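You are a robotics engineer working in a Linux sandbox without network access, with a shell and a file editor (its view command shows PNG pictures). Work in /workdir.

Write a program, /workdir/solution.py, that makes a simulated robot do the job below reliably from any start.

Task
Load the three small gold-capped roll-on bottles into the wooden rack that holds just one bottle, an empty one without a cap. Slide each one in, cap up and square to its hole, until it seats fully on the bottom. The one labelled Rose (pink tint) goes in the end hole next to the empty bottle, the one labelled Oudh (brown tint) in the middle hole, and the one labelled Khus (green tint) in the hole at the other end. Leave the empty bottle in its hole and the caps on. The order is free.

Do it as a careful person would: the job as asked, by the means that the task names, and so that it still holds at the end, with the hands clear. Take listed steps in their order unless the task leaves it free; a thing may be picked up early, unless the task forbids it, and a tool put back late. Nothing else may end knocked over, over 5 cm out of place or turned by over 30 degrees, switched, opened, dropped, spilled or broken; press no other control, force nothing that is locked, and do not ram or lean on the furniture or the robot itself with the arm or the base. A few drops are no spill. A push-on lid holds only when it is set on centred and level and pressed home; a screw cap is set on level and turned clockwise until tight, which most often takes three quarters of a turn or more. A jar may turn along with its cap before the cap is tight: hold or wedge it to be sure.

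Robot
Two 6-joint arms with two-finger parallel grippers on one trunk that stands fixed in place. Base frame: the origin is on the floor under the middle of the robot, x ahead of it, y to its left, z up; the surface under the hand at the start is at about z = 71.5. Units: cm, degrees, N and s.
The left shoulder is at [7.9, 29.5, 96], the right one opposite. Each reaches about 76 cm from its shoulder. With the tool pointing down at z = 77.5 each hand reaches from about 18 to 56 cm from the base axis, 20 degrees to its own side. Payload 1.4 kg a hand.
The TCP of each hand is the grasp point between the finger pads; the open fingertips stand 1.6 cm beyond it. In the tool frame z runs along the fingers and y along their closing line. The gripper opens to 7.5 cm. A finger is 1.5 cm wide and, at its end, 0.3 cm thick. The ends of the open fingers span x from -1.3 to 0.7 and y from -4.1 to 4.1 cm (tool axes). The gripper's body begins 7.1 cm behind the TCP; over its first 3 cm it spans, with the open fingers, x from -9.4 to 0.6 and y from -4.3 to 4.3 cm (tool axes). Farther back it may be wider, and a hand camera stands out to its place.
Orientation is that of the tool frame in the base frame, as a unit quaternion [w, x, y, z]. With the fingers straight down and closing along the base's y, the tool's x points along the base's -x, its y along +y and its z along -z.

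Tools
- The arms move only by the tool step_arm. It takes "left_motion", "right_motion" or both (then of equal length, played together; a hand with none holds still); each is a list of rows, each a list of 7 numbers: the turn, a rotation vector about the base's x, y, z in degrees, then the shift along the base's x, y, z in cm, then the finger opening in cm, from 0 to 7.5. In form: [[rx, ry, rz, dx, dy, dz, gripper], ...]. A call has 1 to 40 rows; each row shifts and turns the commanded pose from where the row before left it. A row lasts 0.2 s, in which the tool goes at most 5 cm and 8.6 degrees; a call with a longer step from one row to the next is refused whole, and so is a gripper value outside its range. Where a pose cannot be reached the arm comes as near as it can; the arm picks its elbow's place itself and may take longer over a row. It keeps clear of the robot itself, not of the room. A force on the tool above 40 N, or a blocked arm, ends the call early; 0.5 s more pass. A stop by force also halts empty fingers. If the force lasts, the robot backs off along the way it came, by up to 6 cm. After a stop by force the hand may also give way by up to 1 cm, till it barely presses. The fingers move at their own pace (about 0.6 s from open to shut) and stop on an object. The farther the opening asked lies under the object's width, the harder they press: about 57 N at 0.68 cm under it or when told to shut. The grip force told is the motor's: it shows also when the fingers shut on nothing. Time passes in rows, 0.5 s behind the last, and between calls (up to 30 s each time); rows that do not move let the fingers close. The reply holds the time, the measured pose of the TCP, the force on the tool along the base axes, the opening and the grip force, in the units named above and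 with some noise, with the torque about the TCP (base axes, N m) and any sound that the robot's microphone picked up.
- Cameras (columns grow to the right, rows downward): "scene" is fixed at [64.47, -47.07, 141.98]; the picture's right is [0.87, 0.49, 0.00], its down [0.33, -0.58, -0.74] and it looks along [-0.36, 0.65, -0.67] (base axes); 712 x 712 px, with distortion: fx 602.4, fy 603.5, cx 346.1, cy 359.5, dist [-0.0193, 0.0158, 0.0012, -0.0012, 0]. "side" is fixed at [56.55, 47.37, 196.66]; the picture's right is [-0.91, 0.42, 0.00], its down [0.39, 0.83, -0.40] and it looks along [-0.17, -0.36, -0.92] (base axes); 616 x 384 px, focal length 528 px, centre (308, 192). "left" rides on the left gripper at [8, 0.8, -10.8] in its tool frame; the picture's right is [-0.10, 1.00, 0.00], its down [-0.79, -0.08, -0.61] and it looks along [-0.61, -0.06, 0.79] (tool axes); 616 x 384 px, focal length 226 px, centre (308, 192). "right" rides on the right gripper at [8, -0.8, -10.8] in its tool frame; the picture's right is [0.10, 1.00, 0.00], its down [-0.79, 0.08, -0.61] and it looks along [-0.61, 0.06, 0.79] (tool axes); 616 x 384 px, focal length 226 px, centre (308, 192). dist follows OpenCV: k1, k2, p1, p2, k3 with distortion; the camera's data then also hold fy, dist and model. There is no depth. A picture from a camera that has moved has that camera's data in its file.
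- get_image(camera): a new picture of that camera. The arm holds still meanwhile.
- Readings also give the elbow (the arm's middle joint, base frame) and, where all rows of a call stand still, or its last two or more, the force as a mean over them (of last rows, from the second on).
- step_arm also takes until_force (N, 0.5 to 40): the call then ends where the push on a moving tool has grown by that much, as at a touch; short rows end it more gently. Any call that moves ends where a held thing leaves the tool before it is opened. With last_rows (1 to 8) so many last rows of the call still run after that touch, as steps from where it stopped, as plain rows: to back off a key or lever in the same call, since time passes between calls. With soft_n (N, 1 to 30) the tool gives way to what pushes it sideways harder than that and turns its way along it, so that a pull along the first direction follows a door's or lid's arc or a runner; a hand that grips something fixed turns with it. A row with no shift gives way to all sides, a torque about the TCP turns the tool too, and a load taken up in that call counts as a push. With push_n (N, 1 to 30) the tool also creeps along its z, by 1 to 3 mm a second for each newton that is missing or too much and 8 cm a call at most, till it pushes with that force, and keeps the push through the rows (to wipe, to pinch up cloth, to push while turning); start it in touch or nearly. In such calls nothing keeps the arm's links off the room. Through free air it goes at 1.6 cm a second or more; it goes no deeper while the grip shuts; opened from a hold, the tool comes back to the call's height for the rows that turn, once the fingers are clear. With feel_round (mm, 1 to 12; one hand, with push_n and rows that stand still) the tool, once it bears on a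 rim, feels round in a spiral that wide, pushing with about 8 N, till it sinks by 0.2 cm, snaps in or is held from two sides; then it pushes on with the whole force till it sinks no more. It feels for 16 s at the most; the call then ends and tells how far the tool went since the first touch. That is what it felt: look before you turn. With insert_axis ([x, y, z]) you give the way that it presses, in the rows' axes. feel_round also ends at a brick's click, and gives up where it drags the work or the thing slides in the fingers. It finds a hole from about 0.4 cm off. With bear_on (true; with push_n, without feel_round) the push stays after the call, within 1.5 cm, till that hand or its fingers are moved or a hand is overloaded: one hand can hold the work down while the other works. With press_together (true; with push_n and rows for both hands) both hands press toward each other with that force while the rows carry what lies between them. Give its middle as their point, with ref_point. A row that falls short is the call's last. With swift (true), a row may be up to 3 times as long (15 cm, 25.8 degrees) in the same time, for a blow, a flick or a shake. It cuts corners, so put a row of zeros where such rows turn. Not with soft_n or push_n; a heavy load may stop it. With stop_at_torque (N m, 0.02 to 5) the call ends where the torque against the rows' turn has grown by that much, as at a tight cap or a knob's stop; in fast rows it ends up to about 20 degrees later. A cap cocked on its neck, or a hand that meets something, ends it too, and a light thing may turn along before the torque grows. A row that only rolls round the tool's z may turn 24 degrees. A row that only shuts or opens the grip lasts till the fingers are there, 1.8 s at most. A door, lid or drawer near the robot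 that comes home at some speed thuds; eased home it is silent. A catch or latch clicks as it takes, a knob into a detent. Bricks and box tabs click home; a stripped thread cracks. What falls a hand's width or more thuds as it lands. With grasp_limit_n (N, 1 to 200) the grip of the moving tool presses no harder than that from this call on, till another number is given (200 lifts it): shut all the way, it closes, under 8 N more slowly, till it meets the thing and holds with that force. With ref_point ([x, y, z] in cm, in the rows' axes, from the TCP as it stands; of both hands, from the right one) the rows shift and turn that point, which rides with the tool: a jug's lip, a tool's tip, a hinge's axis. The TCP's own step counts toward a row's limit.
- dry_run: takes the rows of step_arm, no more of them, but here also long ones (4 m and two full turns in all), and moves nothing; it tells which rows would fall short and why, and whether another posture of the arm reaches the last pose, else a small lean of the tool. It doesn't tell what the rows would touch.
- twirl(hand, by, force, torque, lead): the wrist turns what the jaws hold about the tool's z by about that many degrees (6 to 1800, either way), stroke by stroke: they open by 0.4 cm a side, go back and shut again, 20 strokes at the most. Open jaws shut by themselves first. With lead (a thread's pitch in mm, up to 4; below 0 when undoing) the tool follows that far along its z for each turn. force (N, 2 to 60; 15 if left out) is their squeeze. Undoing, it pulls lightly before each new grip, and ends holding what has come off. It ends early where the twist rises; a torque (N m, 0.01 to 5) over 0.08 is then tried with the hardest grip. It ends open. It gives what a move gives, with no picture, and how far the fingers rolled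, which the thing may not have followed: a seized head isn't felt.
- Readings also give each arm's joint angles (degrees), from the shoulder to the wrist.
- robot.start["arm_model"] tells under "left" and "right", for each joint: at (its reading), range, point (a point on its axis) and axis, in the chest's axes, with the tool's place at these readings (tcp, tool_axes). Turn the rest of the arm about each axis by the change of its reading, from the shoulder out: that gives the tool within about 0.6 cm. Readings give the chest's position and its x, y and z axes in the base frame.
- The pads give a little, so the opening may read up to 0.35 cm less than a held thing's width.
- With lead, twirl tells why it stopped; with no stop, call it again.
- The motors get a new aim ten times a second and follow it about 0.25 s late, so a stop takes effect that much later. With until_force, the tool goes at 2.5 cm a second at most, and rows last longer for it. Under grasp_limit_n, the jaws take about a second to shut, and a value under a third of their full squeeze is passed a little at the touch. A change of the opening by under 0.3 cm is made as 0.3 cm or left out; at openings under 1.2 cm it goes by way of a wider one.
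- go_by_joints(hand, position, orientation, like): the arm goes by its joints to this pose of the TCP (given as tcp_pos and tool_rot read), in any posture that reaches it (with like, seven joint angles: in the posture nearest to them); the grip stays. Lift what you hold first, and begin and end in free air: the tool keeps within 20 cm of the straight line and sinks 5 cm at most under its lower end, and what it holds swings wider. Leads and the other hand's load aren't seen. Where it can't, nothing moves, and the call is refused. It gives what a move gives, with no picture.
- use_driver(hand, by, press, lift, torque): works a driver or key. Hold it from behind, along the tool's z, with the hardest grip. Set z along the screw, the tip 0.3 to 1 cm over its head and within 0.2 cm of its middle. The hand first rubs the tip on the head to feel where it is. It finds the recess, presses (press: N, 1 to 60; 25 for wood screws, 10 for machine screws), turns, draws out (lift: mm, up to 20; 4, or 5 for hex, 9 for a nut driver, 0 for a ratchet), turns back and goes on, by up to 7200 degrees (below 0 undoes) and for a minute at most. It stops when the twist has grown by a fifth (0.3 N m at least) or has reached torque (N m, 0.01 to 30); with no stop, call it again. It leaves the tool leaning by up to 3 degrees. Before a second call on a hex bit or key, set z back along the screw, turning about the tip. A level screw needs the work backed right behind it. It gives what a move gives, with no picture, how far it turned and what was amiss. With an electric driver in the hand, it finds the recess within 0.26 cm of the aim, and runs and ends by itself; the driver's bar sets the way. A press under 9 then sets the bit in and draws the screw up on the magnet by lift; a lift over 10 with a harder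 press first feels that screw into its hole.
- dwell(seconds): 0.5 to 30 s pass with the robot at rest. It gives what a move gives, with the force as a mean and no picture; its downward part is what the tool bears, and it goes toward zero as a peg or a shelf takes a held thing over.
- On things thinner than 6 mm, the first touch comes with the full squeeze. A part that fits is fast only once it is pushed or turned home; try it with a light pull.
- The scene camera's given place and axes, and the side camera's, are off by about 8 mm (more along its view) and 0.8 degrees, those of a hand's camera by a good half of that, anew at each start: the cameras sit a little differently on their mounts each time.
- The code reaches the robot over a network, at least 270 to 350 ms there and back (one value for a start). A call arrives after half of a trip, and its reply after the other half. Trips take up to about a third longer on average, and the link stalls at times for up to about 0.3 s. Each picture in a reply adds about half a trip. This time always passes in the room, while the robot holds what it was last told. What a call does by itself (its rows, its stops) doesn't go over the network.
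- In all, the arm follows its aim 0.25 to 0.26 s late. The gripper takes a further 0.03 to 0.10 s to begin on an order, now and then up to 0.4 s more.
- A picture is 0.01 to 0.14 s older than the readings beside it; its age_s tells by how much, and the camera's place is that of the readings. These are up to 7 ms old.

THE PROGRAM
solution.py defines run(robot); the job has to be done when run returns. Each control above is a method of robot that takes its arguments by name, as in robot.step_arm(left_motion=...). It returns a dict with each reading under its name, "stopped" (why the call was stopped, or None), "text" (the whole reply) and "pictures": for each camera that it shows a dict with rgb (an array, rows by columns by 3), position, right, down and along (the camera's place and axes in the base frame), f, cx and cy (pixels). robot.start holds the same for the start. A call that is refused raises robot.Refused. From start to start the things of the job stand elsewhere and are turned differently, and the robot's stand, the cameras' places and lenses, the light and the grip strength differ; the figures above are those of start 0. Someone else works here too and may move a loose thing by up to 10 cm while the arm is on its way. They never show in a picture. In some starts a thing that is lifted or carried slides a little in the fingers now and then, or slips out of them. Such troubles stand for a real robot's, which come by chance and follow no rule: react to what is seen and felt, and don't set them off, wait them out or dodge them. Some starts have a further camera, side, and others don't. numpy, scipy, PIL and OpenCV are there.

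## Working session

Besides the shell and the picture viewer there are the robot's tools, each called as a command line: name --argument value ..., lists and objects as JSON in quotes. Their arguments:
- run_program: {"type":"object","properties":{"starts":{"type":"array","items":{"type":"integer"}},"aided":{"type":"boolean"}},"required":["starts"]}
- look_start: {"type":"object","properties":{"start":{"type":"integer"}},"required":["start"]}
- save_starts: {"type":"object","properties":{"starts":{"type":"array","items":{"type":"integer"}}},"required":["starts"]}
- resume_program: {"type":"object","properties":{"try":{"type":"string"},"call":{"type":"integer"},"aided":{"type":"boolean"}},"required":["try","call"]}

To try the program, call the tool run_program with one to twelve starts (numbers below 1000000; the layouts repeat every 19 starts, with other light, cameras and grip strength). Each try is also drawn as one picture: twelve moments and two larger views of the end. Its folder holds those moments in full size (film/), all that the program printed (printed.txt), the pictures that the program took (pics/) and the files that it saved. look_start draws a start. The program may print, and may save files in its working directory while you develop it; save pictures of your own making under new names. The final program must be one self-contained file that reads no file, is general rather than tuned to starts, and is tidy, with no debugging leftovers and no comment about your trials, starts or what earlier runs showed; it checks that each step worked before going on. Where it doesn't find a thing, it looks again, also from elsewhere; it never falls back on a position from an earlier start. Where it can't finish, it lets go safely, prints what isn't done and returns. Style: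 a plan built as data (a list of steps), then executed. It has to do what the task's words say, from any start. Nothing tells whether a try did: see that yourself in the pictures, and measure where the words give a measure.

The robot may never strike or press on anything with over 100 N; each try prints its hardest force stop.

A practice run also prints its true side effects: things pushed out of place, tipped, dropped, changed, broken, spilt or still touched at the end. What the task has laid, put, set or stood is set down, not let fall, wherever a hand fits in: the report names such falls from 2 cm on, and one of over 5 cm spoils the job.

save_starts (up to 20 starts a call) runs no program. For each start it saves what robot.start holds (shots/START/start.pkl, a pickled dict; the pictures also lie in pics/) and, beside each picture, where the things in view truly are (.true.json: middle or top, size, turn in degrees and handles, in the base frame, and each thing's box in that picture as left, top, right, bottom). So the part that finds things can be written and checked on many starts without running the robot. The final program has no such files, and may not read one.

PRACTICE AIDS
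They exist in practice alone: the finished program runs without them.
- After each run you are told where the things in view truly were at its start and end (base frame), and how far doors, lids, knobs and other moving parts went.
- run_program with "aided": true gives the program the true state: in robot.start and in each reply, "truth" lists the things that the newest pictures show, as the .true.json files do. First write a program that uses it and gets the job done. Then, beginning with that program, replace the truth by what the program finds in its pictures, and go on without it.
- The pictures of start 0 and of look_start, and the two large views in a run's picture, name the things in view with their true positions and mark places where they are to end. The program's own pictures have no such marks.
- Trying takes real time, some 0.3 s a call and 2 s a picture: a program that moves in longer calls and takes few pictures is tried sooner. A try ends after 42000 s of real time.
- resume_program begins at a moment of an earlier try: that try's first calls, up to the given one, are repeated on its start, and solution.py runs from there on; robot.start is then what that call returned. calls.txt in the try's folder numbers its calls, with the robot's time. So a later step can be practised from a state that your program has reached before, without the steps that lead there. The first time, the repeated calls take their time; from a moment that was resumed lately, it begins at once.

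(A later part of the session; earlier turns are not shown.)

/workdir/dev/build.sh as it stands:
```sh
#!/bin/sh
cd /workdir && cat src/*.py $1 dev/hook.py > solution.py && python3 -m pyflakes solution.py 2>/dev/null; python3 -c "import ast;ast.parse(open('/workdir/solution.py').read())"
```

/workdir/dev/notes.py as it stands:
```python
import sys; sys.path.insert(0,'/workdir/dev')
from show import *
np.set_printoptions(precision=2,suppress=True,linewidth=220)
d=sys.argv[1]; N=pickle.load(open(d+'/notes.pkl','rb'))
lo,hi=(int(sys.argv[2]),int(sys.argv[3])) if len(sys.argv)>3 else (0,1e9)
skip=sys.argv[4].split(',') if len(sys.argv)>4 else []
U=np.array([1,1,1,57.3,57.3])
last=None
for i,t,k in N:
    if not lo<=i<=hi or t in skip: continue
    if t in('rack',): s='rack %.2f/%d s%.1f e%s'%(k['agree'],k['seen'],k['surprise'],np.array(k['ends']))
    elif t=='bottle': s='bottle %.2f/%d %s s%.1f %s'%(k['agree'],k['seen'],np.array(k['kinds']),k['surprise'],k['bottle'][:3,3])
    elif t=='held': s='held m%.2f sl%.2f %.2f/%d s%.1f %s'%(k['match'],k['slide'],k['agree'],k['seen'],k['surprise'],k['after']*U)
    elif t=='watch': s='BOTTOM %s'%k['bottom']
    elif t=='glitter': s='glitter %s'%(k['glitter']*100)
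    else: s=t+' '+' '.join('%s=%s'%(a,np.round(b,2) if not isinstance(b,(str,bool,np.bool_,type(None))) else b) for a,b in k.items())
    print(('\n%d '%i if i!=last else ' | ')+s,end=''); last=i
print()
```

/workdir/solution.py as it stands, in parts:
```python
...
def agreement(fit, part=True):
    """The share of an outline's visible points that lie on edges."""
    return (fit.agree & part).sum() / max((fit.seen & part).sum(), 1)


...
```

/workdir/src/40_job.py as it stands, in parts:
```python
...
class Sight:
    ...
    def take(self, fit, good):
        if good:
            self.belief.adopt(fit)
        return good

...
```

```bash
cd /workdir && cat src/40_job.py
```

```text
# ---------------------------------------------------------------- what the cameras know

class Sight:
    """The places of the rack and of the bottle at hand, measured with a hand's camera."""

    RACK_ENDS = [(side * RACK_OUTLINE.outward[:, 0] > 0.5) & (side * RACK_OUTLINE.points[:, 0] > RACK_HALF[0] - 0.1)
                 & (abs(RACK_OUTLINE.points[:, 1]) > HOLE_HALF + 0.2) for side in (-1, 1)]
    SKIN_STEP = 0.05
    SKIN = np.arange(LABEL_FOOT - 0.3, CAP_TOP + 0.15, SKIN_STEP)

    def __init__(self):
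        self.belief, self.skin = Belief(), None
        self.belief.reset("table", [TABLE_Z], 0.3)
        for name, size in (("rack", 3), ("resting", 3), ("held", 5)):
            self.belief.reset(name, np.zeros(size), 1)

    def table(self, state=None):
        return self.belief.get("table", state)[0]

    def rack(self, state=None):
        x, y, yaw = self.belief.get("rack", state)
        return upright([x, y, self.table(state) + RACK_HEIGHT], yaw)

    def mouth(self, hole, state=None):
        return apply(self.rack(state), hole_place(hole))

    def resting(self, state=None):
        """The pose of the bottle that stands on the table or in the rack."""
        return upright(self.belief.get("resting", state) + self.table(state) * UP)

    def held(self, state=None):
        """The held bottle's pose in the tool frame."""
        *grip, tilt, lean = self.belief.get("held", state)
        return hold_pose(tilt, grip, lean)

    def expect_rack(self, rack):
        self.belief.reset("rack", [*rack[:2, 3], heading_of(rack[:3, 0])], [2, 2, 4 * DEG])

    def expect_bottle(self, bottle, sigma, sigma_height=0.02):
        self.belief.reset("resting", bottle[:3, 3] - TABLE_Z * UP, [sigma, sigma, sigma_height])

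    def see_fingers(self, arm):
        fit = fit_outline(arm.look(masked=False), self.belief, lambda state: inv(arm.mount(state)), FINGER_OUTLINE,
                          reaches=(14,) + WIDE, noise=1.5)
        return self.take(fit, agreement(fit) > 0.7)

    def take(self, fit, good):
        if good:
            self.belief.adopt(fit)
        return good

    def track_rack(self, arm, view):
        """Measure the rack where it is expected."""
        fit = fit_outline(view, self.belief, lambda state: inv(arm.eye(state)) @ self.rack(state), RACK_OUTLINE)
        ends = [agreement(fit, end) for end in self.RACK_ENDS if (fit.seen & end).sum() > 3]
        note("rack", agree=agreement(fit), seen=fit.seen.sum(), surprise=fit.surprise, ends=ends)
        return self.take(fit, fit.seen.sum() > 45 and agreement(fit) > 0.7 and fit.surprise < 6
                         and min(ends, default=1) > 0.3)

    def search_rack(self, arm, view, reach):
        """Find the rack within a distance of where it was, also trying it a hole to either side."""
        def place(state):
            return inv(arm.eye(state)) @ self.rack(state)

        belief, was, fits = self.belief.copy(), self.rack(), []
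        belief.loosen("rack", [reach, reach, 0.3])
        (_, found), = search_racks(view, was[:2, 3] - reach, was[:2, 3] + reach, 1, 1)
        if found[:3, 0] @ was[:3, 0] < 0:
            found = found @ upright(np.zeros(3), np.pi)
        for holes in (0, -1, 1):
            seen_as = inv(view.pose) @ shifted(found, holes * HOLE_PITCH * found[:3, 0])
            start, _ = belief.given(lambda state: twist_between(seen_as, place(state)), [0.1, 0.1, 0.02, 0.1, 0.1, 0.2])
            fits.append(fit_outline(view, belief, place, RACK_OUTLINE, start, WIDE))
        fit = max(fits, key=lambda fit: 2 * fit.agree.sum() - fit.seen.sum())
        note("search rack", agree=[agreement(f) for f in fits], seen=[f.seen.sum() for f in fits], surprise=fit.surprise)
        return self.take(fit, fit.seen.sum() > 90 and agreement(fit) > 0.65)

    def see_rack(self, arm, view):
        return self.track_rack(arm, view) or self.search_rack(arm, view, SEARCH)

    def fit_bottle(self, arm, view, sunk=0.0):
        """The fit of the resting bottle where it is expected, and how good it is."""
        fit = fit_outline(view, self.belief, lambda state: inv(arm.eye(state)) @ self.resting(state),
                          partial(bottle_outline, sunk=sunk), noise=0.7)
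        note("bottle", kinds=[agreement(fit, fit.outline.kind == k) for k in range(1, 6)], agree=agreement(fit), seen=fit.seen.sum(), surprise=fit.surprise, eye=arm.eye(fit.mean), bottle=self.resting(fit.mean), rack=self.rack(fit.mean), width=arm.width, mount=arm.mount())
        return fit, agreement(fit) * (fit.seen.sum() > 20 and fit.surprise < 6)

    def track_bottle(self, arm, view, sunk=0.0):
        fit, quality = self.fit_bottle(arm, view, sunk)
        return self.take(fit, quality > 0.55)

    def search_bottle(self, arm, view, near, reach, least):
        """The bottles within a distance of a place, each one becoming the resting bottle in its turn."""
        for score, guess in search_bottles(view, near[:2] - reach, near[:2] + reach, 4):
            note("guess", score=score, at=guess[:3, 3], axis=guess[:3, 2])
            if score < 0.2:
                break
            away, fits = unit((guess - view.pose)[:3, 3] * [1, 1, 0]), []
            for depth in (0, -1, 1, -2, 2, 3):
                self.expect_bottle(shifted(guess, depth * away), 0.6)
                fits.append(self.fit_bottle(arm, view))
            fit, quality = max(fits, key=lambda option: option[1])
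            if self.take(fit, quality > least):
                yield self.resting()

    def grasped(self, arm, view):
        """The resting bottle is now the held one: centred between the pads, otherwise as it rests."""
        def in_tool(state=None):
            bottle = inv(arm.tool(state)) @ self.resting(state)
            tilt = np.arctan2(-bottle[0, 2], -bottle[2, 2])
            x, _, z = -bottle[:3, 3] @ hold_pose(tilt)[:3, :3]
            return np.array([x, z, tilt])

        self.belief.loosen("resting", [0.12, 0.12, 0])
        self.track_bottle(arm, view)
        self.skin = skin_of(view, view.pose @ inv(arm.eye()) @ self.resting(), self.SKIN)
        x, z, tilt = in_tool()
        self.belief.reset("held", [x, 0, z, tilt, 0], [1, 0.05, 1, 0.2, 0.6 * DEG])
        self.belief.adopt(self.belief.given(lambda state: self.belief.get("held", state)[[0, 2, 3]] - in_tool(state),
                                            [0.04, 0.04, 0.4 * DEG]))

    def match_skin(self, arm, view, sunk):
        """How well the bottle's look at the grasp is found again, and after what slide and swing."""
        *grip, tilt, lean = self.belief.get("held")
        shown = self.SKIN > sunk + 0.6
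        heights = np.arange(self.SKIN[shown][0] - 3.5, self.SKIN[-1] + 2.5, self.SKIN_STEP)
        options = []
        for swing in np.array([0, -3, 3, -6, 6, -10, 10, -15, 15]) * DEG:
            strip = skin_of(view, view.pose @ inv(arm.mount()) @ hold_pose(tilt + swing, grip, lean), heights)
            match = cv2.matchTemplate(strip, self.skin[shown], cv2.TM_CCOEFF_NORMED)[:, 0]
            options.append((match.max() - 0.5 * abs(swing), self.SKIN[shown][0] - heights[match.argmax()], swing))
        return max(options)

    def track_held(self, arm, view, sunk):
        """Measure the bottle in the fingers, where it may have slid or swung.  Tells whether it is there."""
        def place(state=None):
            return inv(arm.mount(state)) @ self.held(state)

        match, slide, swing = self.match_skin(arm, view, sunk)
        belief, slid = self.belief.copy(), abs(slide) > 0.15 or swing
        belief.loosen("held", [0.01, 0.01, 0.025, 0.1 * DEG, 0.1 * DEG])
        if slid:
            note("slid", match=match, slide=slide, swing=swing / DEG)
            belief.mean[belief.slots["held"]] += [0, 0, slide, swing, 0]
            belief.loosen("held", [0.08, 0.02, 0.15, 0.5 * DEG + abs(swing) / 3, 0.2 * DEG])
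        fit = fit_outline(view, belief, place, partial(bottle_outline, sunk=sunk + max(slide, 0) * (sunk > 0)),
                          reaches=(2, 2, 2), noise=0.7)
        note("held", match=match, slide=slide, agree=agreement(fit), seen=fit.seen.sum(), surprise=fit.surprise, before=self.belief.get("held"), after=self.belief.get("held", fit.mean), mount=arm.mount(fit.mean), width=arm.width, sunk=sunk)
        if match < 0.5 and agreement(fit) < 0.7:
            return False
        if not self.take(fit, agreement(fit) > 0.4):
            self.belief.adopt((belief.mean, belief.cov))
        elif slid and not sunk and agreement(fit) > 0.7:
            self.skin = skin_of(view, view.pose @ place(), self.SKIN)
        return True


def hold_pose(tilt, grip=(0, 0, GRIP_HEIGHT), lean=0.0):
    """A bottle in the tool frame, gripped at a point of its own frame and upright when the tool has that tilt."""
    rotation = turn([0, tilt - np.pi, 0]) @ turn([lean, 0, 0])
    return pose(rotation, -rotation @ grip)


# ---------------------------------------------------------------- the job

Grasp = namedtuple("Grasp", "arm tilt heading")


class Job:
    """The steps of the job.  Each one checks its result and raises Trouble if that is amiss."""

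    SQUEEZE = 30
    APPROACH_OPENING, RELEASE_OPENING = 4.6, 3.0
    DEPTH = RACK_HEIGHT - RACK_FLOOR
    FINE = (0.05, 0.25, 1.2 * DEG)
    PROBES = (-0.12, -0.2, -0.1, -0.35, 0.1, -0.5, 0.3, -0.1)   # aims beyond a hole's middle, taken in turn

    def __init__(self, robot):
        self.robot, self.sight = robot, Sight()
        self.arms = [Arm(robot, hand, self.sight.belief) for hand in HANDS]
        self.arm = None             # the arm that is not parked
        self.holes = {}             # name -> its hole; the empty bottle's is under None
        self.loose = {}             # name -> pose on the table
        self.holding = self.taken_from = None
        self.loaded, self.checked = set(), False

    # ------------------------------------------------------------ getting about

    def park_both(self):
        for arm in self.arms:
            arm.park()

    def use(self, arm):
        """Bring an arm into play, or none, and park the other."""
        if self.arm not in (None, arm):
            if self.holding:
                raise Trouble("the hand is not free")
            self.arm.park()
        self.arm = arm

    @staticmethod
    def backed_off(arm, goal, target, angle):
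        """A tool pose, shifted to and fro until the target shows at an angle from the middle of the picture."""
        eye = goal @ arm.camera
        ahead = unit(goal[:3, :3] @ [-1, 0, 1] * [1, 1, 0])
        distance = (eye[2, 3] - target[2]) * np.tan(np.arccos(-eye[2, 2]) - angle)
        return shifted(goal, ((target - eye[:3, 3]) @ ahead - distance) * ahead)

    def stand_off(self, arm, goal, target, angle):
        """Go to where the target shows on the way to a pose: backed off from it, or else higher up."""
        place = self.backed_off(arm, goal, target, angle)
        if not arm.reaches(place):
            place = self.viewpoint(arm, target, 24, height=TRAVEL_Z)
        arm.travel(goal if place is None else place)

    def viewpoint(self, arm, target, tilt, swing=0.0, height=TRAVEL_Z - 1.5):
        """A reachable pose, tilted at least so far, from which the target shows beyond the fingers."""
        for tilt in np.arange(tilt, 64, 4) * DEG:
            above = pose(tool_turn(arm.bearing(target) + swing, tilt), np.r_[target[:2], height])
            goal = self.backed_off(arm, above, target, 22.5 * DEG)
            if arm.reaches(goal):
                return goal
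        return None

    def scene(self):
        self.use(None)
        return View(self.robot.get_image(camera="scene")["pictures"]["scene"])

    def guesses(self, search, least):
        """Places worth a close look: from the scene camera, then from the hands at several lookouts."""
        def good(view):
            return [place for score, place in search(view) if score > least]

        yield from good(self.scene())
        for (swing, tilt), arm in product(((-35, 15), (-10, 35), (-60, 35), (25, 25)), self.arms):
            heading = swing * DEG * HANDS[arm.hand]
            x, y, _ = arm.shoulder + 32 * direction(heading)
            self.use(arm)
            arm.travel(pose(tool_turn(heading, tilt * DEG), [x, y, TABLE_Z + 24]))
            yield from good(arm.look())

    # ------------------------------------------------------------ finding things

    def calibrate(self, arm):
        """Look at the rack from several sides, which measures both it and the arm.  Returns the views."""
        self.use(arm)
        arm.opening, views = OPEN, []
        for tilt, swing, height in ((10, 0, 20), (20, 25, 16), (20, -25, 16), (36, 0, 14)):
            goal = self.viewpoint(arm, self.sight.rack()[:3, 3], tilt, swing * DEG, TABLE_Z + height)
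            if goal is not None:
                arm.travel(goal)
                self.sight.see_fingers(arm)
                view = arm.look()
                if self.sight.see_rack(arm, view) if views else self.sight.search_rack(arm, view, 8):
                    view.pose = arm.eye()
                    views.append((view, self.sight.rack()))
        arm.calibrated = len(views) > 1
        return views

    def handier_arm(self, rack, bottles):
        """The arm that has everything near and faces the rack's long side rather than its end."""
        def awkwardness(arm):
            end_on = abs(direction(arm.bearing(rack[:3, 3])) @ rack[:3, 0])
            return max(map(arm.distance, [rack[:3, 3], *bottles])) + 30 * end_on

        return min(self.arms, key=awkwardness)

    def find_rack(self):
        """Find the rack with just one bottle, in a hole next to an end, and deal out the holes."""
        bottles = [place[:3, 3] for _, place in search_bottles(self.scene(), *WORKSPACE, 2)]
        for guess in self.guesses(lambda view: search_racks(view, *WORKSPACE, 3, 12), 0.5):
            arm = self.handier_arm(guess, bottles)
            self.sight.expect_rack(guess)
            views = self.calibrate(arm)
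            if arm.calibrated:
                glitter = np.ma.median(np.ma.masked_invalid([neck_glitter(*view) for view in views]), 0).filled(0)
                *_, second, empty = np.argsort(glitter)
                note("glitter", all=[neck_glitter(*view) for view in views], glitter=glitter)
                if empty in (1, HOLES - 2) and glitter[empty] > 1.3 * glitter[second]:
                    rose = 0 if empty == 1 else HOLES - 1
                    self.holes = {None: empty, "Rose": rose, "Oudh": HOLES // 2, "Khus": HOLES - 1 - rose}
                    return
        raise Trouble("found no rack that holds just one bottle")

    def find_rack_again(self):
        """Look for the rack round its last place, from higher up and from several sides."""
        for swing in (0, 35, -35):
            goal = self.viewpoint(self.arm, self.sight.rack()[:3, 3], 20, swing * DEG, TABLE_Z + 23)
            if goal is not None:
                self.arm.travel(goal)
< truncated lines 293-344 >
...ES)]
        result = [(x, y, RACK_HALF[1] + 0.5, z) for x, y, z in holes]
        for other in self.holes.keys() - {name}:
            x, y, z = holes[self.holes[other]]
            result.append((x, y, RADIUS, z - self.DEPTH + (CAP_TOP if other else BARE_TOP)))
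        for other in self.loose.keys() - {name}:
            x, y, z = self.loose[other][:3, 3]
            result.append((x, y, RADIUS, z + CAP_TOP))
        return np.array(result)

    def room_for(self, arm, goal, opening, obstacles):
        """Whether the arm reaches a pose from above, with fingers and camera clear of the obstacles."""
        balls = np.array([[8.6, 0, -11.6, 3.7], [4, 0, -10, 2.6]]
                         + [[x, side * (opening / 2 + y), z, radius] for side in (-1, 1)
                            for x, y, z, radius in ((0, 0.2, 1, 0.7), (-0.6, 0.4, -1, 0.9), (-2, 0.9, -4, 2))])
        centres, radii = apply(goal, balls[:, :3])[:, None], balls[:, 3:]
        beside = norm(centres[..., :2] - obstacles[:, :2], axis=-1) - obstacles[:, 2]
        above = centres[..., 2] - obstacles[:, 3]
        return (np.hypot(np.maximum(beside, 0), np.maximum(above, 0)) > radii).all() and arm.reaches(goal)

    def seatings(self, name, arm, held):
        """A function that, for the heading at which a bottle is taken, gives the cost and the heading of seating it."""
        floor, obstacles = self.sight.mouth(self.holes[name]) - self.DEPTH * UP, self.obstacles(name)
        across, bearing = heading_of(self.sight.rack()[:3, 1]), arm.bearing(floor)

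        @lru_cache(None)
        def has_room(heading):
            return self.room_for(arm, upright(floor, heading) @ inv(held), self.RELEASE_OPENING, obstacles)

        def handiest(taken_at):
            options = [(0.6 * abs(wrap(heading - taken_at)) + 0.3 * abs(heading - bearing)
                        + 0.15 * abs(wrap(heading - across, np.pi)), heading)
                       for heading in bearing + np.arange(-80, 81, 10) * DEG]
            return next((option for option in sorted(options) if has_room(option[1])), (np.inf, None))

        return handiest

    def choose_grasp(self, name):
        """The handiest arm, tilt and heading with which a bottle can be both taken and seated."""
        for arm in self.arms:
            arm.grip(self.RELEASE_OPENING)          # a dry run takes the fingers as they stand
        bottle, obstacles, best = self.loose[name], self.obstacles(name), (np.inf, None)
        seating = {(arm, tilt): self.seatings(name, arm, hold_pose(tilt))
                   for arm, tilt in product(self.arms, np.arange(30, 59, 4) * DEG)}
        options = [(tilt - 30 * DEG + 0.3 * abs(swing) + (0 if arm.calibrated else 60 * DEG),
                    Grasp(arm, tilt, arm.bearing(bottle[:3, 3]) + swing))
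                   for (arm, tilt), swing in product(seating, np.arange(-60, 61, 10) * DEG)]
        for cost, grasp in sorted(options, key=lambda option: option[0]):
            if cost > best[0]:
                break
            cost += seating[grasp.arm, grasp.tilt](grasp.heading)[0]
            if cost < best[0] and self.room_for(grasp.arm, grasp_pose(bottle, grasp), self.APPROACH_OPENING, obstacles):
                best = cost, grasp
        if best[1] is None:
            raise Trouble("it is out of reach")
        return best[1]

    # ------------------------------------------------------------ picking up

    def spot(self, name):
        """Measure a loose bottle from here, wherever near its last place it is.  Returns how far it was off."""
        arm, sight = self.arm, self.sight
        view = arm.look()
        was = self.loose.pop(name)
        if sight.track_rack(arm, view):
            view.pose = arm.eye()
        sight.belief.loosen("resting", [0.06, 0.06, 0])
        fit, quality = sight.fit_bottle(arm, view)
        for reach in (3, SEARCH) if quality < 0.72 else ():
            found = self.new_bottle(view, was[:3, 3], reach, least=max(0.6, quality + 0.12))
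            if found and may_be(name, found[1]):
                break
        else:
            if not sight.take(fit, quality > 0.48):
                raise Trouble("it is not where it was")
        self.loose[name] = sight.resting()
        return norm((self.loose[name] - was)[:3, 3])

    def pick(self, name):
        if self.holding == name:
            return
        if self.holding:
            raise Trouble("the hand is not free")
        if name not in self.loose:
            self.find_bottles()
        if name not in self.loose:
            raise Trouble("it is nowhere to be seen")
        grasp = self.choose_grasp(name)
        arm, sight = grasp.arm, self.sight
        note("grasp", text=f"{name}: {arm.hand} hand, tilt {grasp.tilt / DEG:.0f}, heading {grasp.heading / DEG:.0f}")
        self.ready(arm)
        sight.expect_bottle(self.loose[name], 0.4)

        def goal(shift=np.zeros(3)):
            return shifted(grasp_pose(sight.resting(), grasp), shift)

        def look_again(tolerance):
            if self.spot(name) > tolerance:
                raise Trouble("it has been moved")

        arm.opening = self.APPROACH_OPENING
        self.stand_off(arm, goal(6.5 * UP), apply(sight.resting(), MIDDLE), 22.5 * DEG)
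        look_again(2.5)
        arm.move(goal(6.5 * UP), goal(3.4 * UP), pace=1.2)
        look_again(1.5)
        arm.move(goal(0.2 * UP), pace=0.7)
        for slack in np.linspace(0.12, 0.25, 7):
            look_again(1.0)
            miss = apply(inv(arm.tool()), goal()[:3, 3])
            note("pick miss", miss=miss)
            if abs(miss[1]) < slack and norm(miss) < 3 * slack:
                break
            arm.nudge(goal(), np.zeros(3), (0.08, 0.2, 1.5 * DEG))
        else:
            raise Trouble("the fingers do not get round its cap")
        arm.grip(0, grasp_limit_n=self.SQUEEZE)
        if abs(arm.width - 2 * CAP_RADIUS) > 0.4:
            arm.grip(self.APPROACH_OPENING)
            raise Trouble("the fingers missed its cap")
        sight.grasped(arm, arm.look())
        self.holding, self.taken_from = name, upright(self.loose.pop(name)[:3, 3], grasp.heading)
        arm.move(shifted(arm.tool(), 2 * UP), pace=0.8)
        self.check_hold(arm.look())

    def check_hold(self, view, sunk=0.0):
        if self.arm.width < RADIUS:
            raise Trouble("it has slipped out")
        if not self.sight.track_held(self.arm, view, sunk):
            raise Trouble("it does not show in the fingers")

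    # ------------------------------------------------------------ seating

    def bottom(self, hole, state=None):
        """Where the held bottle's bottom is, from the middle of a hole's mouth."""
        return (self.arm.tool(state) @ self.sight.held(state))[:3, 3] - self.sight.mouth(hole, state)

    def hide_bottles(self, view):
        """Leave out of a view what the held bottle and those in the rack cover."""
        view.hide(apply(inv(self.arm.mount()) @ self.sight.held(), bottle_hull(0, CAP_TOP)))
        for name in (None, *self.loaded):
            standing = upright(self.sight.mouth(self.holes[name]) - self.DEPTH * UP)
            view.hide(apply(inv(view.pose) @ standing, bottle_hull(self.DEPTH, CAP_TOP if name else BARE_TOP)))

    def watch(self, hole):
        """Measure both the rack and the held bottle, and return bottom(hole)."""
        arm, sight, was = self.arm, self.sight, self.sight.mouth(hole)
        view = arm.look()
        self.check_hold(view, max(0, -self.bottom(hole)[2]))
        self.hide_bottles(view)
        if not sight.see_rack(arm, view):
            self.find_rack_again()
            raise Trouble("the rack was lost from view")
        note("watch", bottom=self.bottom(hole), eye=arm.eye(), rack=sight.rack(), bottle=arm.tool() @ sight.held(), lead=arm.aim - arm.joints)
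        if norm(sight.mouth(hole) - was) > 2:
            raise Trouble("the rack has been moved")
        return self.bottom(hole)

    def insert(self, name):
        arm, sight, hole = self.arm, self.sight, self.holes[name]
        _, heading = self.seatings(name, arm, sight.held())(heading_of(self.taken_from[:3, 0]))
        if heading is None:
            self.find_rack_again()
            raise Trouble("its hole is out of reach")
        outward = direction(arm.bearing(sight.mouth(hole)))
        stride = np.clip(arm.distance(sight.mouth(hole)) / 35, 0.5, 1.3)    # near its shoulder the arm is stiff

        def goal(height, off=0.0):
            return upright(sight.mouth(hole) + height * UP + off * outward, heading) @ inv(sight.held())

        def step_to(height, off=0.0, free=True):
            arm.nudge(goal(height, off), sight.held()[:3, 3], self.FINE, free)
            if not free:
                sight.belief.loosen("rack", [0.1, 0.1, 0.5 * DEG])
            return self.watch(hole)

        def enters(height, off):
            for _ in range(round(2.6 / stride)):
                height = step_to(max(height - stride, -0.9), off, free=False)[2]
                if height < -0.5:
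                    return True
            return False

        self.stand_off(arm, goal(8.5), sight.mouth(hole), 28 * DEG)
        self.watch(hole)
        arm.move(goal(6.5))
        for off in self.PROBES:
            arm.move(goal(1.8, off), pace=1.0)
            self.watch(hole)
            step_to(1.1, off)
            for _ in range(6):
                bottom = step_to(0.5, off)
                if norm((bottom - off * outward)[:2]) < 0.13 and bottom[2] < 0.85:
                    break
            if enters(bottom[2], off):
                break
            note("on the rim")
        else:
            raise Trouble("it does not go into its hole")
        height = step_to(-self.DEPTH, free=False)[2]
        for _ in range(5):
            before, height = height, step_to(height - min(stride, 0.7), free=False)[2]
            if before - height < 0.15 and height < 0.4 - self.DEPTH:
                return
        raise Trouble("it does not reach the bottom")

    def let_go(self):
        self.arm.relax()
        self.arm.grip(self.RELEASE_OPENING)
        self.holding = None
        self.arm.move(shifted(self.arm.tool(), 4 * UP), pace=0.8)

    def release(self, name):
        self.let_go()
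        self.check_seated([name], self.arm.look())

    def seated(self, name, view):
        """Whether a view shows a capped bottle standing on the floor of the hole for that name."""
        arm, sight = self.arm, self.sight
        x, y, _ = sight.mouth(self.holes[name])
        sight.expect_bottle(upright([x, y, TABLE_Z + RACK_FLOOR]), 0.15, 0.4)
        found = sight.track_bottle(arm, view, self.DEPTH)
        note("seated", found=found, at=sight.resting()[:3, 3] - sight.mouth(self.holes[name]))
        return found and sight.resting()[2, 3] < sight.table() + RACK_FLOOR + 0.5

    def check_seated(self, names, view=None):
        """See that the named bottles stand in their holes, if need be from several sides.  Then they are loaded."""
        arm, sight, names = self.arm, self.sight, set(names)
        self.loaded -= names

        def views():
            if view is not None:
                yield view
            for swing in (0, 30, -30):
                goal = self.viewpoint(arm, sight.rack()[:3, 3], 32, swing * DEG)
                if goal is not None:
                    arm.travel(goal)
                    yield arm.look()

        for seen in views():
            if sight.see_rack(arm, seen):
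                self.loaded |= {name for name in sorted(names - self.loaded) if self.seated(name, seen)}
            if names <= self.loaded:
                return
        raise Trouble(" and ".join(sorted(names - self.loaded)) + " not seen standing in the rack")

    def check_rack(self):
        """Look at all three holes again, now that the hand has been near them."""
        if self.arm is None:
            self.ready(max(self.arms, key=lambda arm: arm.calibrated))
        self.check_seated(TINTS)
        self.checked = True

    def put_back(self):
        """Stand a bottle that is still held on the table again, where it was taken."""
        arm, sight = self.arm, self.sight
        arm.travel(shifted(self.taken_from, 3 * UP) @ inv(sight.held()))
        sight.track_held(arm, arm.look(), 0)
        arm.move(shifted(self.taken_from, -0.4 * UP) @ inv(sight.held()), pace=0.4)
        self.loose[self.holding] = upright(self.taken_from[:3, 3])
        self.let_go()

    def recover(self):
        """Get the hand up and clear after trouble.  A bottle that has slipped out may have dropped into its hole."""
        arm, slipped = self.arm, None
        if arm is None:
            return
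        if arm.width < RADIUS:
            slipped, self.holding = self.holding, None
        if not self.holding:
            arm.opening = max(arm.opening, self.RELEASE_OPENING)
        arm.move(raised(arm.tool()), pace=1.2)
        arm.start_afresh()
        if slipped:
            self.check_seated([slipped])


def grasp_pose(bottle, grasp):
    return upright(bottle[:3, 3], grasp.heading) @ inv(hold_pose(grasp.tilt))


# ---------------------------------------------------------------- the plan

Step = namedtuple("Step", "aim actions tries needed", defaults=[lambda: True])


def survey_plan(job):
    return [Step("clear the view", [job.park_both], 2),
            Step("find the rack", [job.find_rack], 2),
            Step("find the bottles", [job.find_bottles], 2)]


def loading_plan(job):
    """Load the bottles, the nearest to the rack first, and go round once more for any that is left."""
    def distance(name):
        return norm(job.loose[name][:3, 3] - job.sight.rack()[:3, 3]) if name in job.loose else np.inf

    plan = []
    for name in sorted(TINTS, key=distance):
        plan += [Step(f"load {name}", [partial(action, name) for action in (job.pick, job.insert, job.release)], 4,
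                      lambda name=name: name not in job.loaded),
                 Step(f"put {name} back", [job.put_back], 2, lambda: job.holding)]
    return 2 * (plan + [Step("check the rack", [job.check_rack], 1, lambda: not job.checked)])


def attempt(job, aim, actions):
    try:
        for action in actions:
            action()
    except (Trouble, job.robot.Refused) as trouble:
        print(f"{aim}: {trouble}")
        note("trouble", text=str(trouble))
        return False
    return True


def carry_out(job, step):
    for _ in range(step.tries):
        if not step.needed() or attempt(job, step.aim, step.actions):
            return True
        attempt(job, "back off", [job.recover])
    return False


def run(robot):
    job = Job(robot)
    if all(carry_out(job, step) for step in survey_plan(job)):
        for step in loading_plan(job):
            carry_out(job, step)
    carry_out(job, Step("clear the hands", [partial(job.use, None)], 2))
    undone = [name for name in TINTS if name not in job.loaded]
    print("Not loaded: " + ", ".join(undone) if undone else "All three bottles are seated.")
```

```bash
cd /workdir && sed -n 285,350p src/40_job.py; cat dev/hook.py; python3 dev/notes.py runs/019_start99 0 500 | grep -B2 "lost from view" | cut -c1-260 | head -40
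```

```text
        raise Trouble("found no rack that holds just one bottle")

    def find_rack_again(self):
        """Look for the rack round its last place, from higher up and from several sides."""
        for swing in (0, 35, -35):
            goal = self.viewpoint(self.arm, self.sight.rack()[:3, 3], 20, swing * DEG, TABLE_Z + 23)
            if goal is not None:
                self.arm.travel(goal)
                if self.sight.search_rack(self.arm, self.arm.look(), SEARCH):
                    return
        raise Trouble("the rack does not show")

    def ready(self, arm):
        self.use(arm)
        if not arm.calibrated:
            self.calibrate(arm)
        if not arm.calibrated:
            raise Trouble(f"the {arm.hand} hand does not see the rack")

    def is_new(self, bottle, found=()):
        """Whether a bottle is neither in the rack nor one of those known."""
        middle = apply(bottle, MIDDLE)
        return ((abs(apply(inv(self.sight.rack()), middle)[:2]) > RACK_HALF).any()
                and all(norm(apply(other, MIDDLE) - middle) > 2.2 for other in [*self.loose.values(), *found]))

    def new_bottle(self, view, near, reach, found=(), least=0.6):
        """The pose and tint of a new bottle that a view shows within a distance of a place, or None."""
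        for bottle in self.sight.search_bottle(self.arm, view, near, reach, least):
            if self.is_new(bottle, found):
                view.pose = self.arm.eye()
                note("tint", tint=tint_of(view, bottle), at=bottle[:3, 3])
                return bottle, tint_of(view, bottle)
        return None

    def find_bottles(self):
        """Look closely at each likely place until the missing bottles are found, and name them by their tints."""
        missing, bottles, tints = [name for name in TINTS if name not in [*self.loose, *self.loaded]], [], []
        for guess in self.guesses(lambda view: search_bottles(view, *WORKSPACE, 6), 0.25):
            middle = apply(guess, MIDDLE)
            arm = next((arm for arm in sorted(self.arms, key=lambda arm: not arm.calibrated)
                        if self.viewpoint(arm, middle, 24) is not None), None)
            if arm is None or not self.is_new(guess, bottles):
                continue
            self.ready(arm)
            arm.travel(self.viewpoint(arm, middle, 24))
            found = self.new_bottle(arm.look(), middle, 7, bottles)
            if found:
                bottles.append(found[0])
                tints.append(found[1])
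            if len(bottles) == len(missing):
                break
        names = min(permutations(missing, len(bottles)),
                    key=lambda names: sum(norm(tint - TINTS[name]) ** 2 for name, tint in zip(names, tints)))
        self.loose.update(zip(names, bottles))

    # ------------------------------------------------------------ choosing a grasp

    def obstacles(self, name):
        """All else in the way, as upright cylinders (x, y, radius, top)."""
        holes = [self.sight.mouth(hole) for hole in range(HOLES)]
        result = [(x, y, RACK_HALF[1] + 0.5, z) for x, y, z in holes]
        for other in self.holes.keys() - {name}:
            x, y, z = holes[self.holes[other]]
            result.append((x, y, RADIUS, z - self.DEPTH + (CAP_TOP if other else BARE_TOP)))
        for other in self.loose.keys() - {name}:
            x, y, z = self.loose[other][:3, 3]


# ---- development hook: logs every call
import pickle as _pickle, traceback as _tb
class _Proxy:
    def __init__(s, robot):
        s._r = robot; s.start = robot.start; s.Refused = robot.Refused; s.log = [('start', {}, robot.start)]
    def __getattr__(s, name):
        def call(**k):
            r = getattr(s._r, name)(**k); s.log.append((name, k, r))
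            if name == 'step_arm' and (r['stopped'] or 'sound' in r['text'] or 'heard' in r['text']):
                print('   ## call', len(s.log) - 1, 'stopped:', r['stopped'], [l for l in r['text'].split('\n') if not l.startswith(('left', 'right', 'chest'))])
            return r
        return call
_run = run
def run(robot):
    global PROXY
    np.set_printoptions(precision=2, suppress=True, linewidth=200)
    PROXY = p = _Proxy(robot)
    try:
        _run(p)
    finally:
        for n, k, r in p.log:
            for pic in (r.get('pictures') or {}).values():
                pic['rgb'] = cv2.imencode('.png', pic['rgb'])[1]
        _pickle.dump(p.log, open('log.pkl', 'wb'))
        _pickle.dump(NOTES, open('notes.pkl', 'wb'))
NOTES = []
def note(tag, **k):
    if tag == "grasp": print(k["text"])
    NOTES.append((len(PROXY.log) - 1, tag, k))
286 slid match=0.96 slide=0.45 swing=0.0 | held m0.96 sl0.45 0.76/38 s2.8 [ 0.07  0.02  6.05 41.83  0.15] | rack 0.95/59 s1.4 e[] | BOTTOM [-7.37 -2.82  8.33]
289 held m0.98 sl0.00 0.79/38 s2.5 [ 0.07  0.02  6.05 41.71  0.33] | rack 0.95/39 s1.9 e[] | search rack agree=[0.28 0.31 0.2 ] seen=[154 121 175] surprise=2.26
292 search rack agree=[0.72 0.63 0.51] seen=[220 188 218] surprise=1.2 | trouble text=the rack was lost from view
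298 held m0.99 sl0.00 0.84/38 s2.2 [ 0.07  0.02  6.05 41.68  0.43] | rack 0.97/64 s1.4 e[] | BOTTOM [-8.3  -3.24  8.  ]
301 held m0.99 sl0.00 0.84/38 s2.2 [ 0.08  0.02  6.05 41.64  0.53] | rack 0.92/39 s1.2 e[] | search rack agree=[0.14 0.13 0.07] seen=[168 135 187] surprise=1.98
304 search rack agree=[0.7  0.58 0.53] seen=[220 192 215] surprise=1.32 | trouble text=the rack was lost from view
310 held m0.98 sl0.00 0.84/38 s2.7 [ 0.09  0.02  6.06 41.57  0.58] | rack 1.00/63 s1.3 e[] | BOTTOM [-8.38 -3.13  8.15]
313 held m0.97 sl0.00 0.89/38 s2.2 [ 0.1   0.02  6.06 41.52  0.6 ] | rack 0.89/36 s1.5 e[] | search rack agree=[0.26 0.4  0.2 ] seen=[151 117 176] surprise=1.87
316 search rack agree=[0.71 0.6  0.48] seen=[220 193 214] surprise=1.25 | trouble text=the rack was lost from view
322 held m0.98 sl0.00 0.87/38 s2.7 [ 0.11  0.02  6.06 41.51  0.69] | rack 0.98/66 s1.2 e[] | BOTTOM [-8.29 -3.19  7.9 ]
325 held m0.96 sl0.00 0.92/38 s2.5 [ 0.12  0.01  6.08 41.45  0.79] | rack 0.97/36 s1.7 e[] | search rack agree=[0.28 0.32 0.17] seen=[162 125 182] surprise=2.05
328 search rack agree=[0.71 0.6  0.53] seen=[220 192 216] surprise=1.5 | trouble text=the rack was lost from view
--
389 held m1.00 sl0.00 0.66/35 s2.9 [ 0.05 -0.01  5.61 36.88  0.99] | rack 0.98/50 s1.7 e[] | BOTTOM [-0.54 -0.29  0.73]
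391 held m1.00 sl0.00 0.71/35 s2.7 [ 0.06 -0.01  5.61 36.74  1.08] | rack 0.96/45 s1.2 e[] | search rack agree=[0.15 0.16 0.1 ] seen=[189 177 220] surprise=2.51
394 search rack agree=[0.78 0.67 0.56] seen=[220 189 217] surprise=1.07 | trouble text=the rack was lost from view
--
409 held m0.96 sl0.00 0.62/34 s3.0 [ 0.05  0.03  5.71 36.72  1.06] | rack 0.91/47 s1.4 e[] | BOTTOM [0.14 0.04 0.54]
411 held m0.96 sl0.00 0.65/34 s2.7 [ 0.05  0.03  5.71 36.74  1.05] | rack 0.96/45 s1.0 e[] | search rack agree=[0.14 0.14 0.13] seen=[202 178 220] surprise=2.49
414 search rack agree=[0.78 0.64 0.56] seen=[220 193 214] surprise=1.16 | trouble text=the rack was lost from view
420 slid match=0.92 slide=0.2 swing=0.0 | held m0.92 sl0.20 0.51/37 s3.2 [ 0.01  0.05  5.91 36.57  1.  ] | rack 0.98/63 s1.2 e[1.] | BOTTOM [-5.98 -2.33  7.91]
423 held m0.94 sl0.00 0.50/36 s3.1 [-0.01  0.04  5.91 36.44  0.98] | rack 1.00/43 s1.1 e[] | search rack agree=[0.41 0.49 0.24] seen=[121  92 129] surprise=1.92
426 search rack agree=[0.75 0.64 0.56] seen=[220 193 215] surprise=1.23 | trouble text=the rack was lost from view
432 held m0.93 sl0.00 0.49/37 s3.3 [-0.01  0.04  5.91 36.46  0.9 ] | rack 1.00/61 s1.0 e[1.] | BOTTOM [-5.96 -2.31  8.08]
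435 held m0.95 sl0.00 0.46/37 s3.4 [-0.03  0.02  5.92 36.43  0.84] | rack 0.98/44 s1.1 e[] | search rack agree=[0.45 0.53 0.22] seen=[124  93 132] surprise=1.68
438 search rack agree=[0.77 0.63 0.57] seen=[220 192 215] surprise=1.27 | trouble text=the rack was lost from view
```

```bash
cd /workdir && python3 - <<'E'
p='src/40_job.py'
s=open(p).read()
old='''        return self.take(fit, fit.seen.sum() > 45 and agreement(fit) > 0.7 and fit.surprise < 6
                         and min(ends, default=1) > 0.3)
'''
new='''        agrees = agreement(fit) > (0.7 if fit.seen.sum() > 45 else 0.85)
        return self.take(fit, fit.seen.sum() > 25 and agrees and fit.surprise < 6 and min(ends, default=1) > 0.3)
'''
assert old in s
open(p,'w').write(s.replace(old,new))
E
dev/build.sh; tail -5 solution.py; grep -c "right arm" solution.py
```

```text
        _pickle.dump(NOTES, open('notes.pkl', 'wb'))
NOTES = []
def note(tag, **k):
    if tag == "grasp": print(k["text"])
    NOTES.append((len(PROXY.log) - 1, tag, k))
0
```

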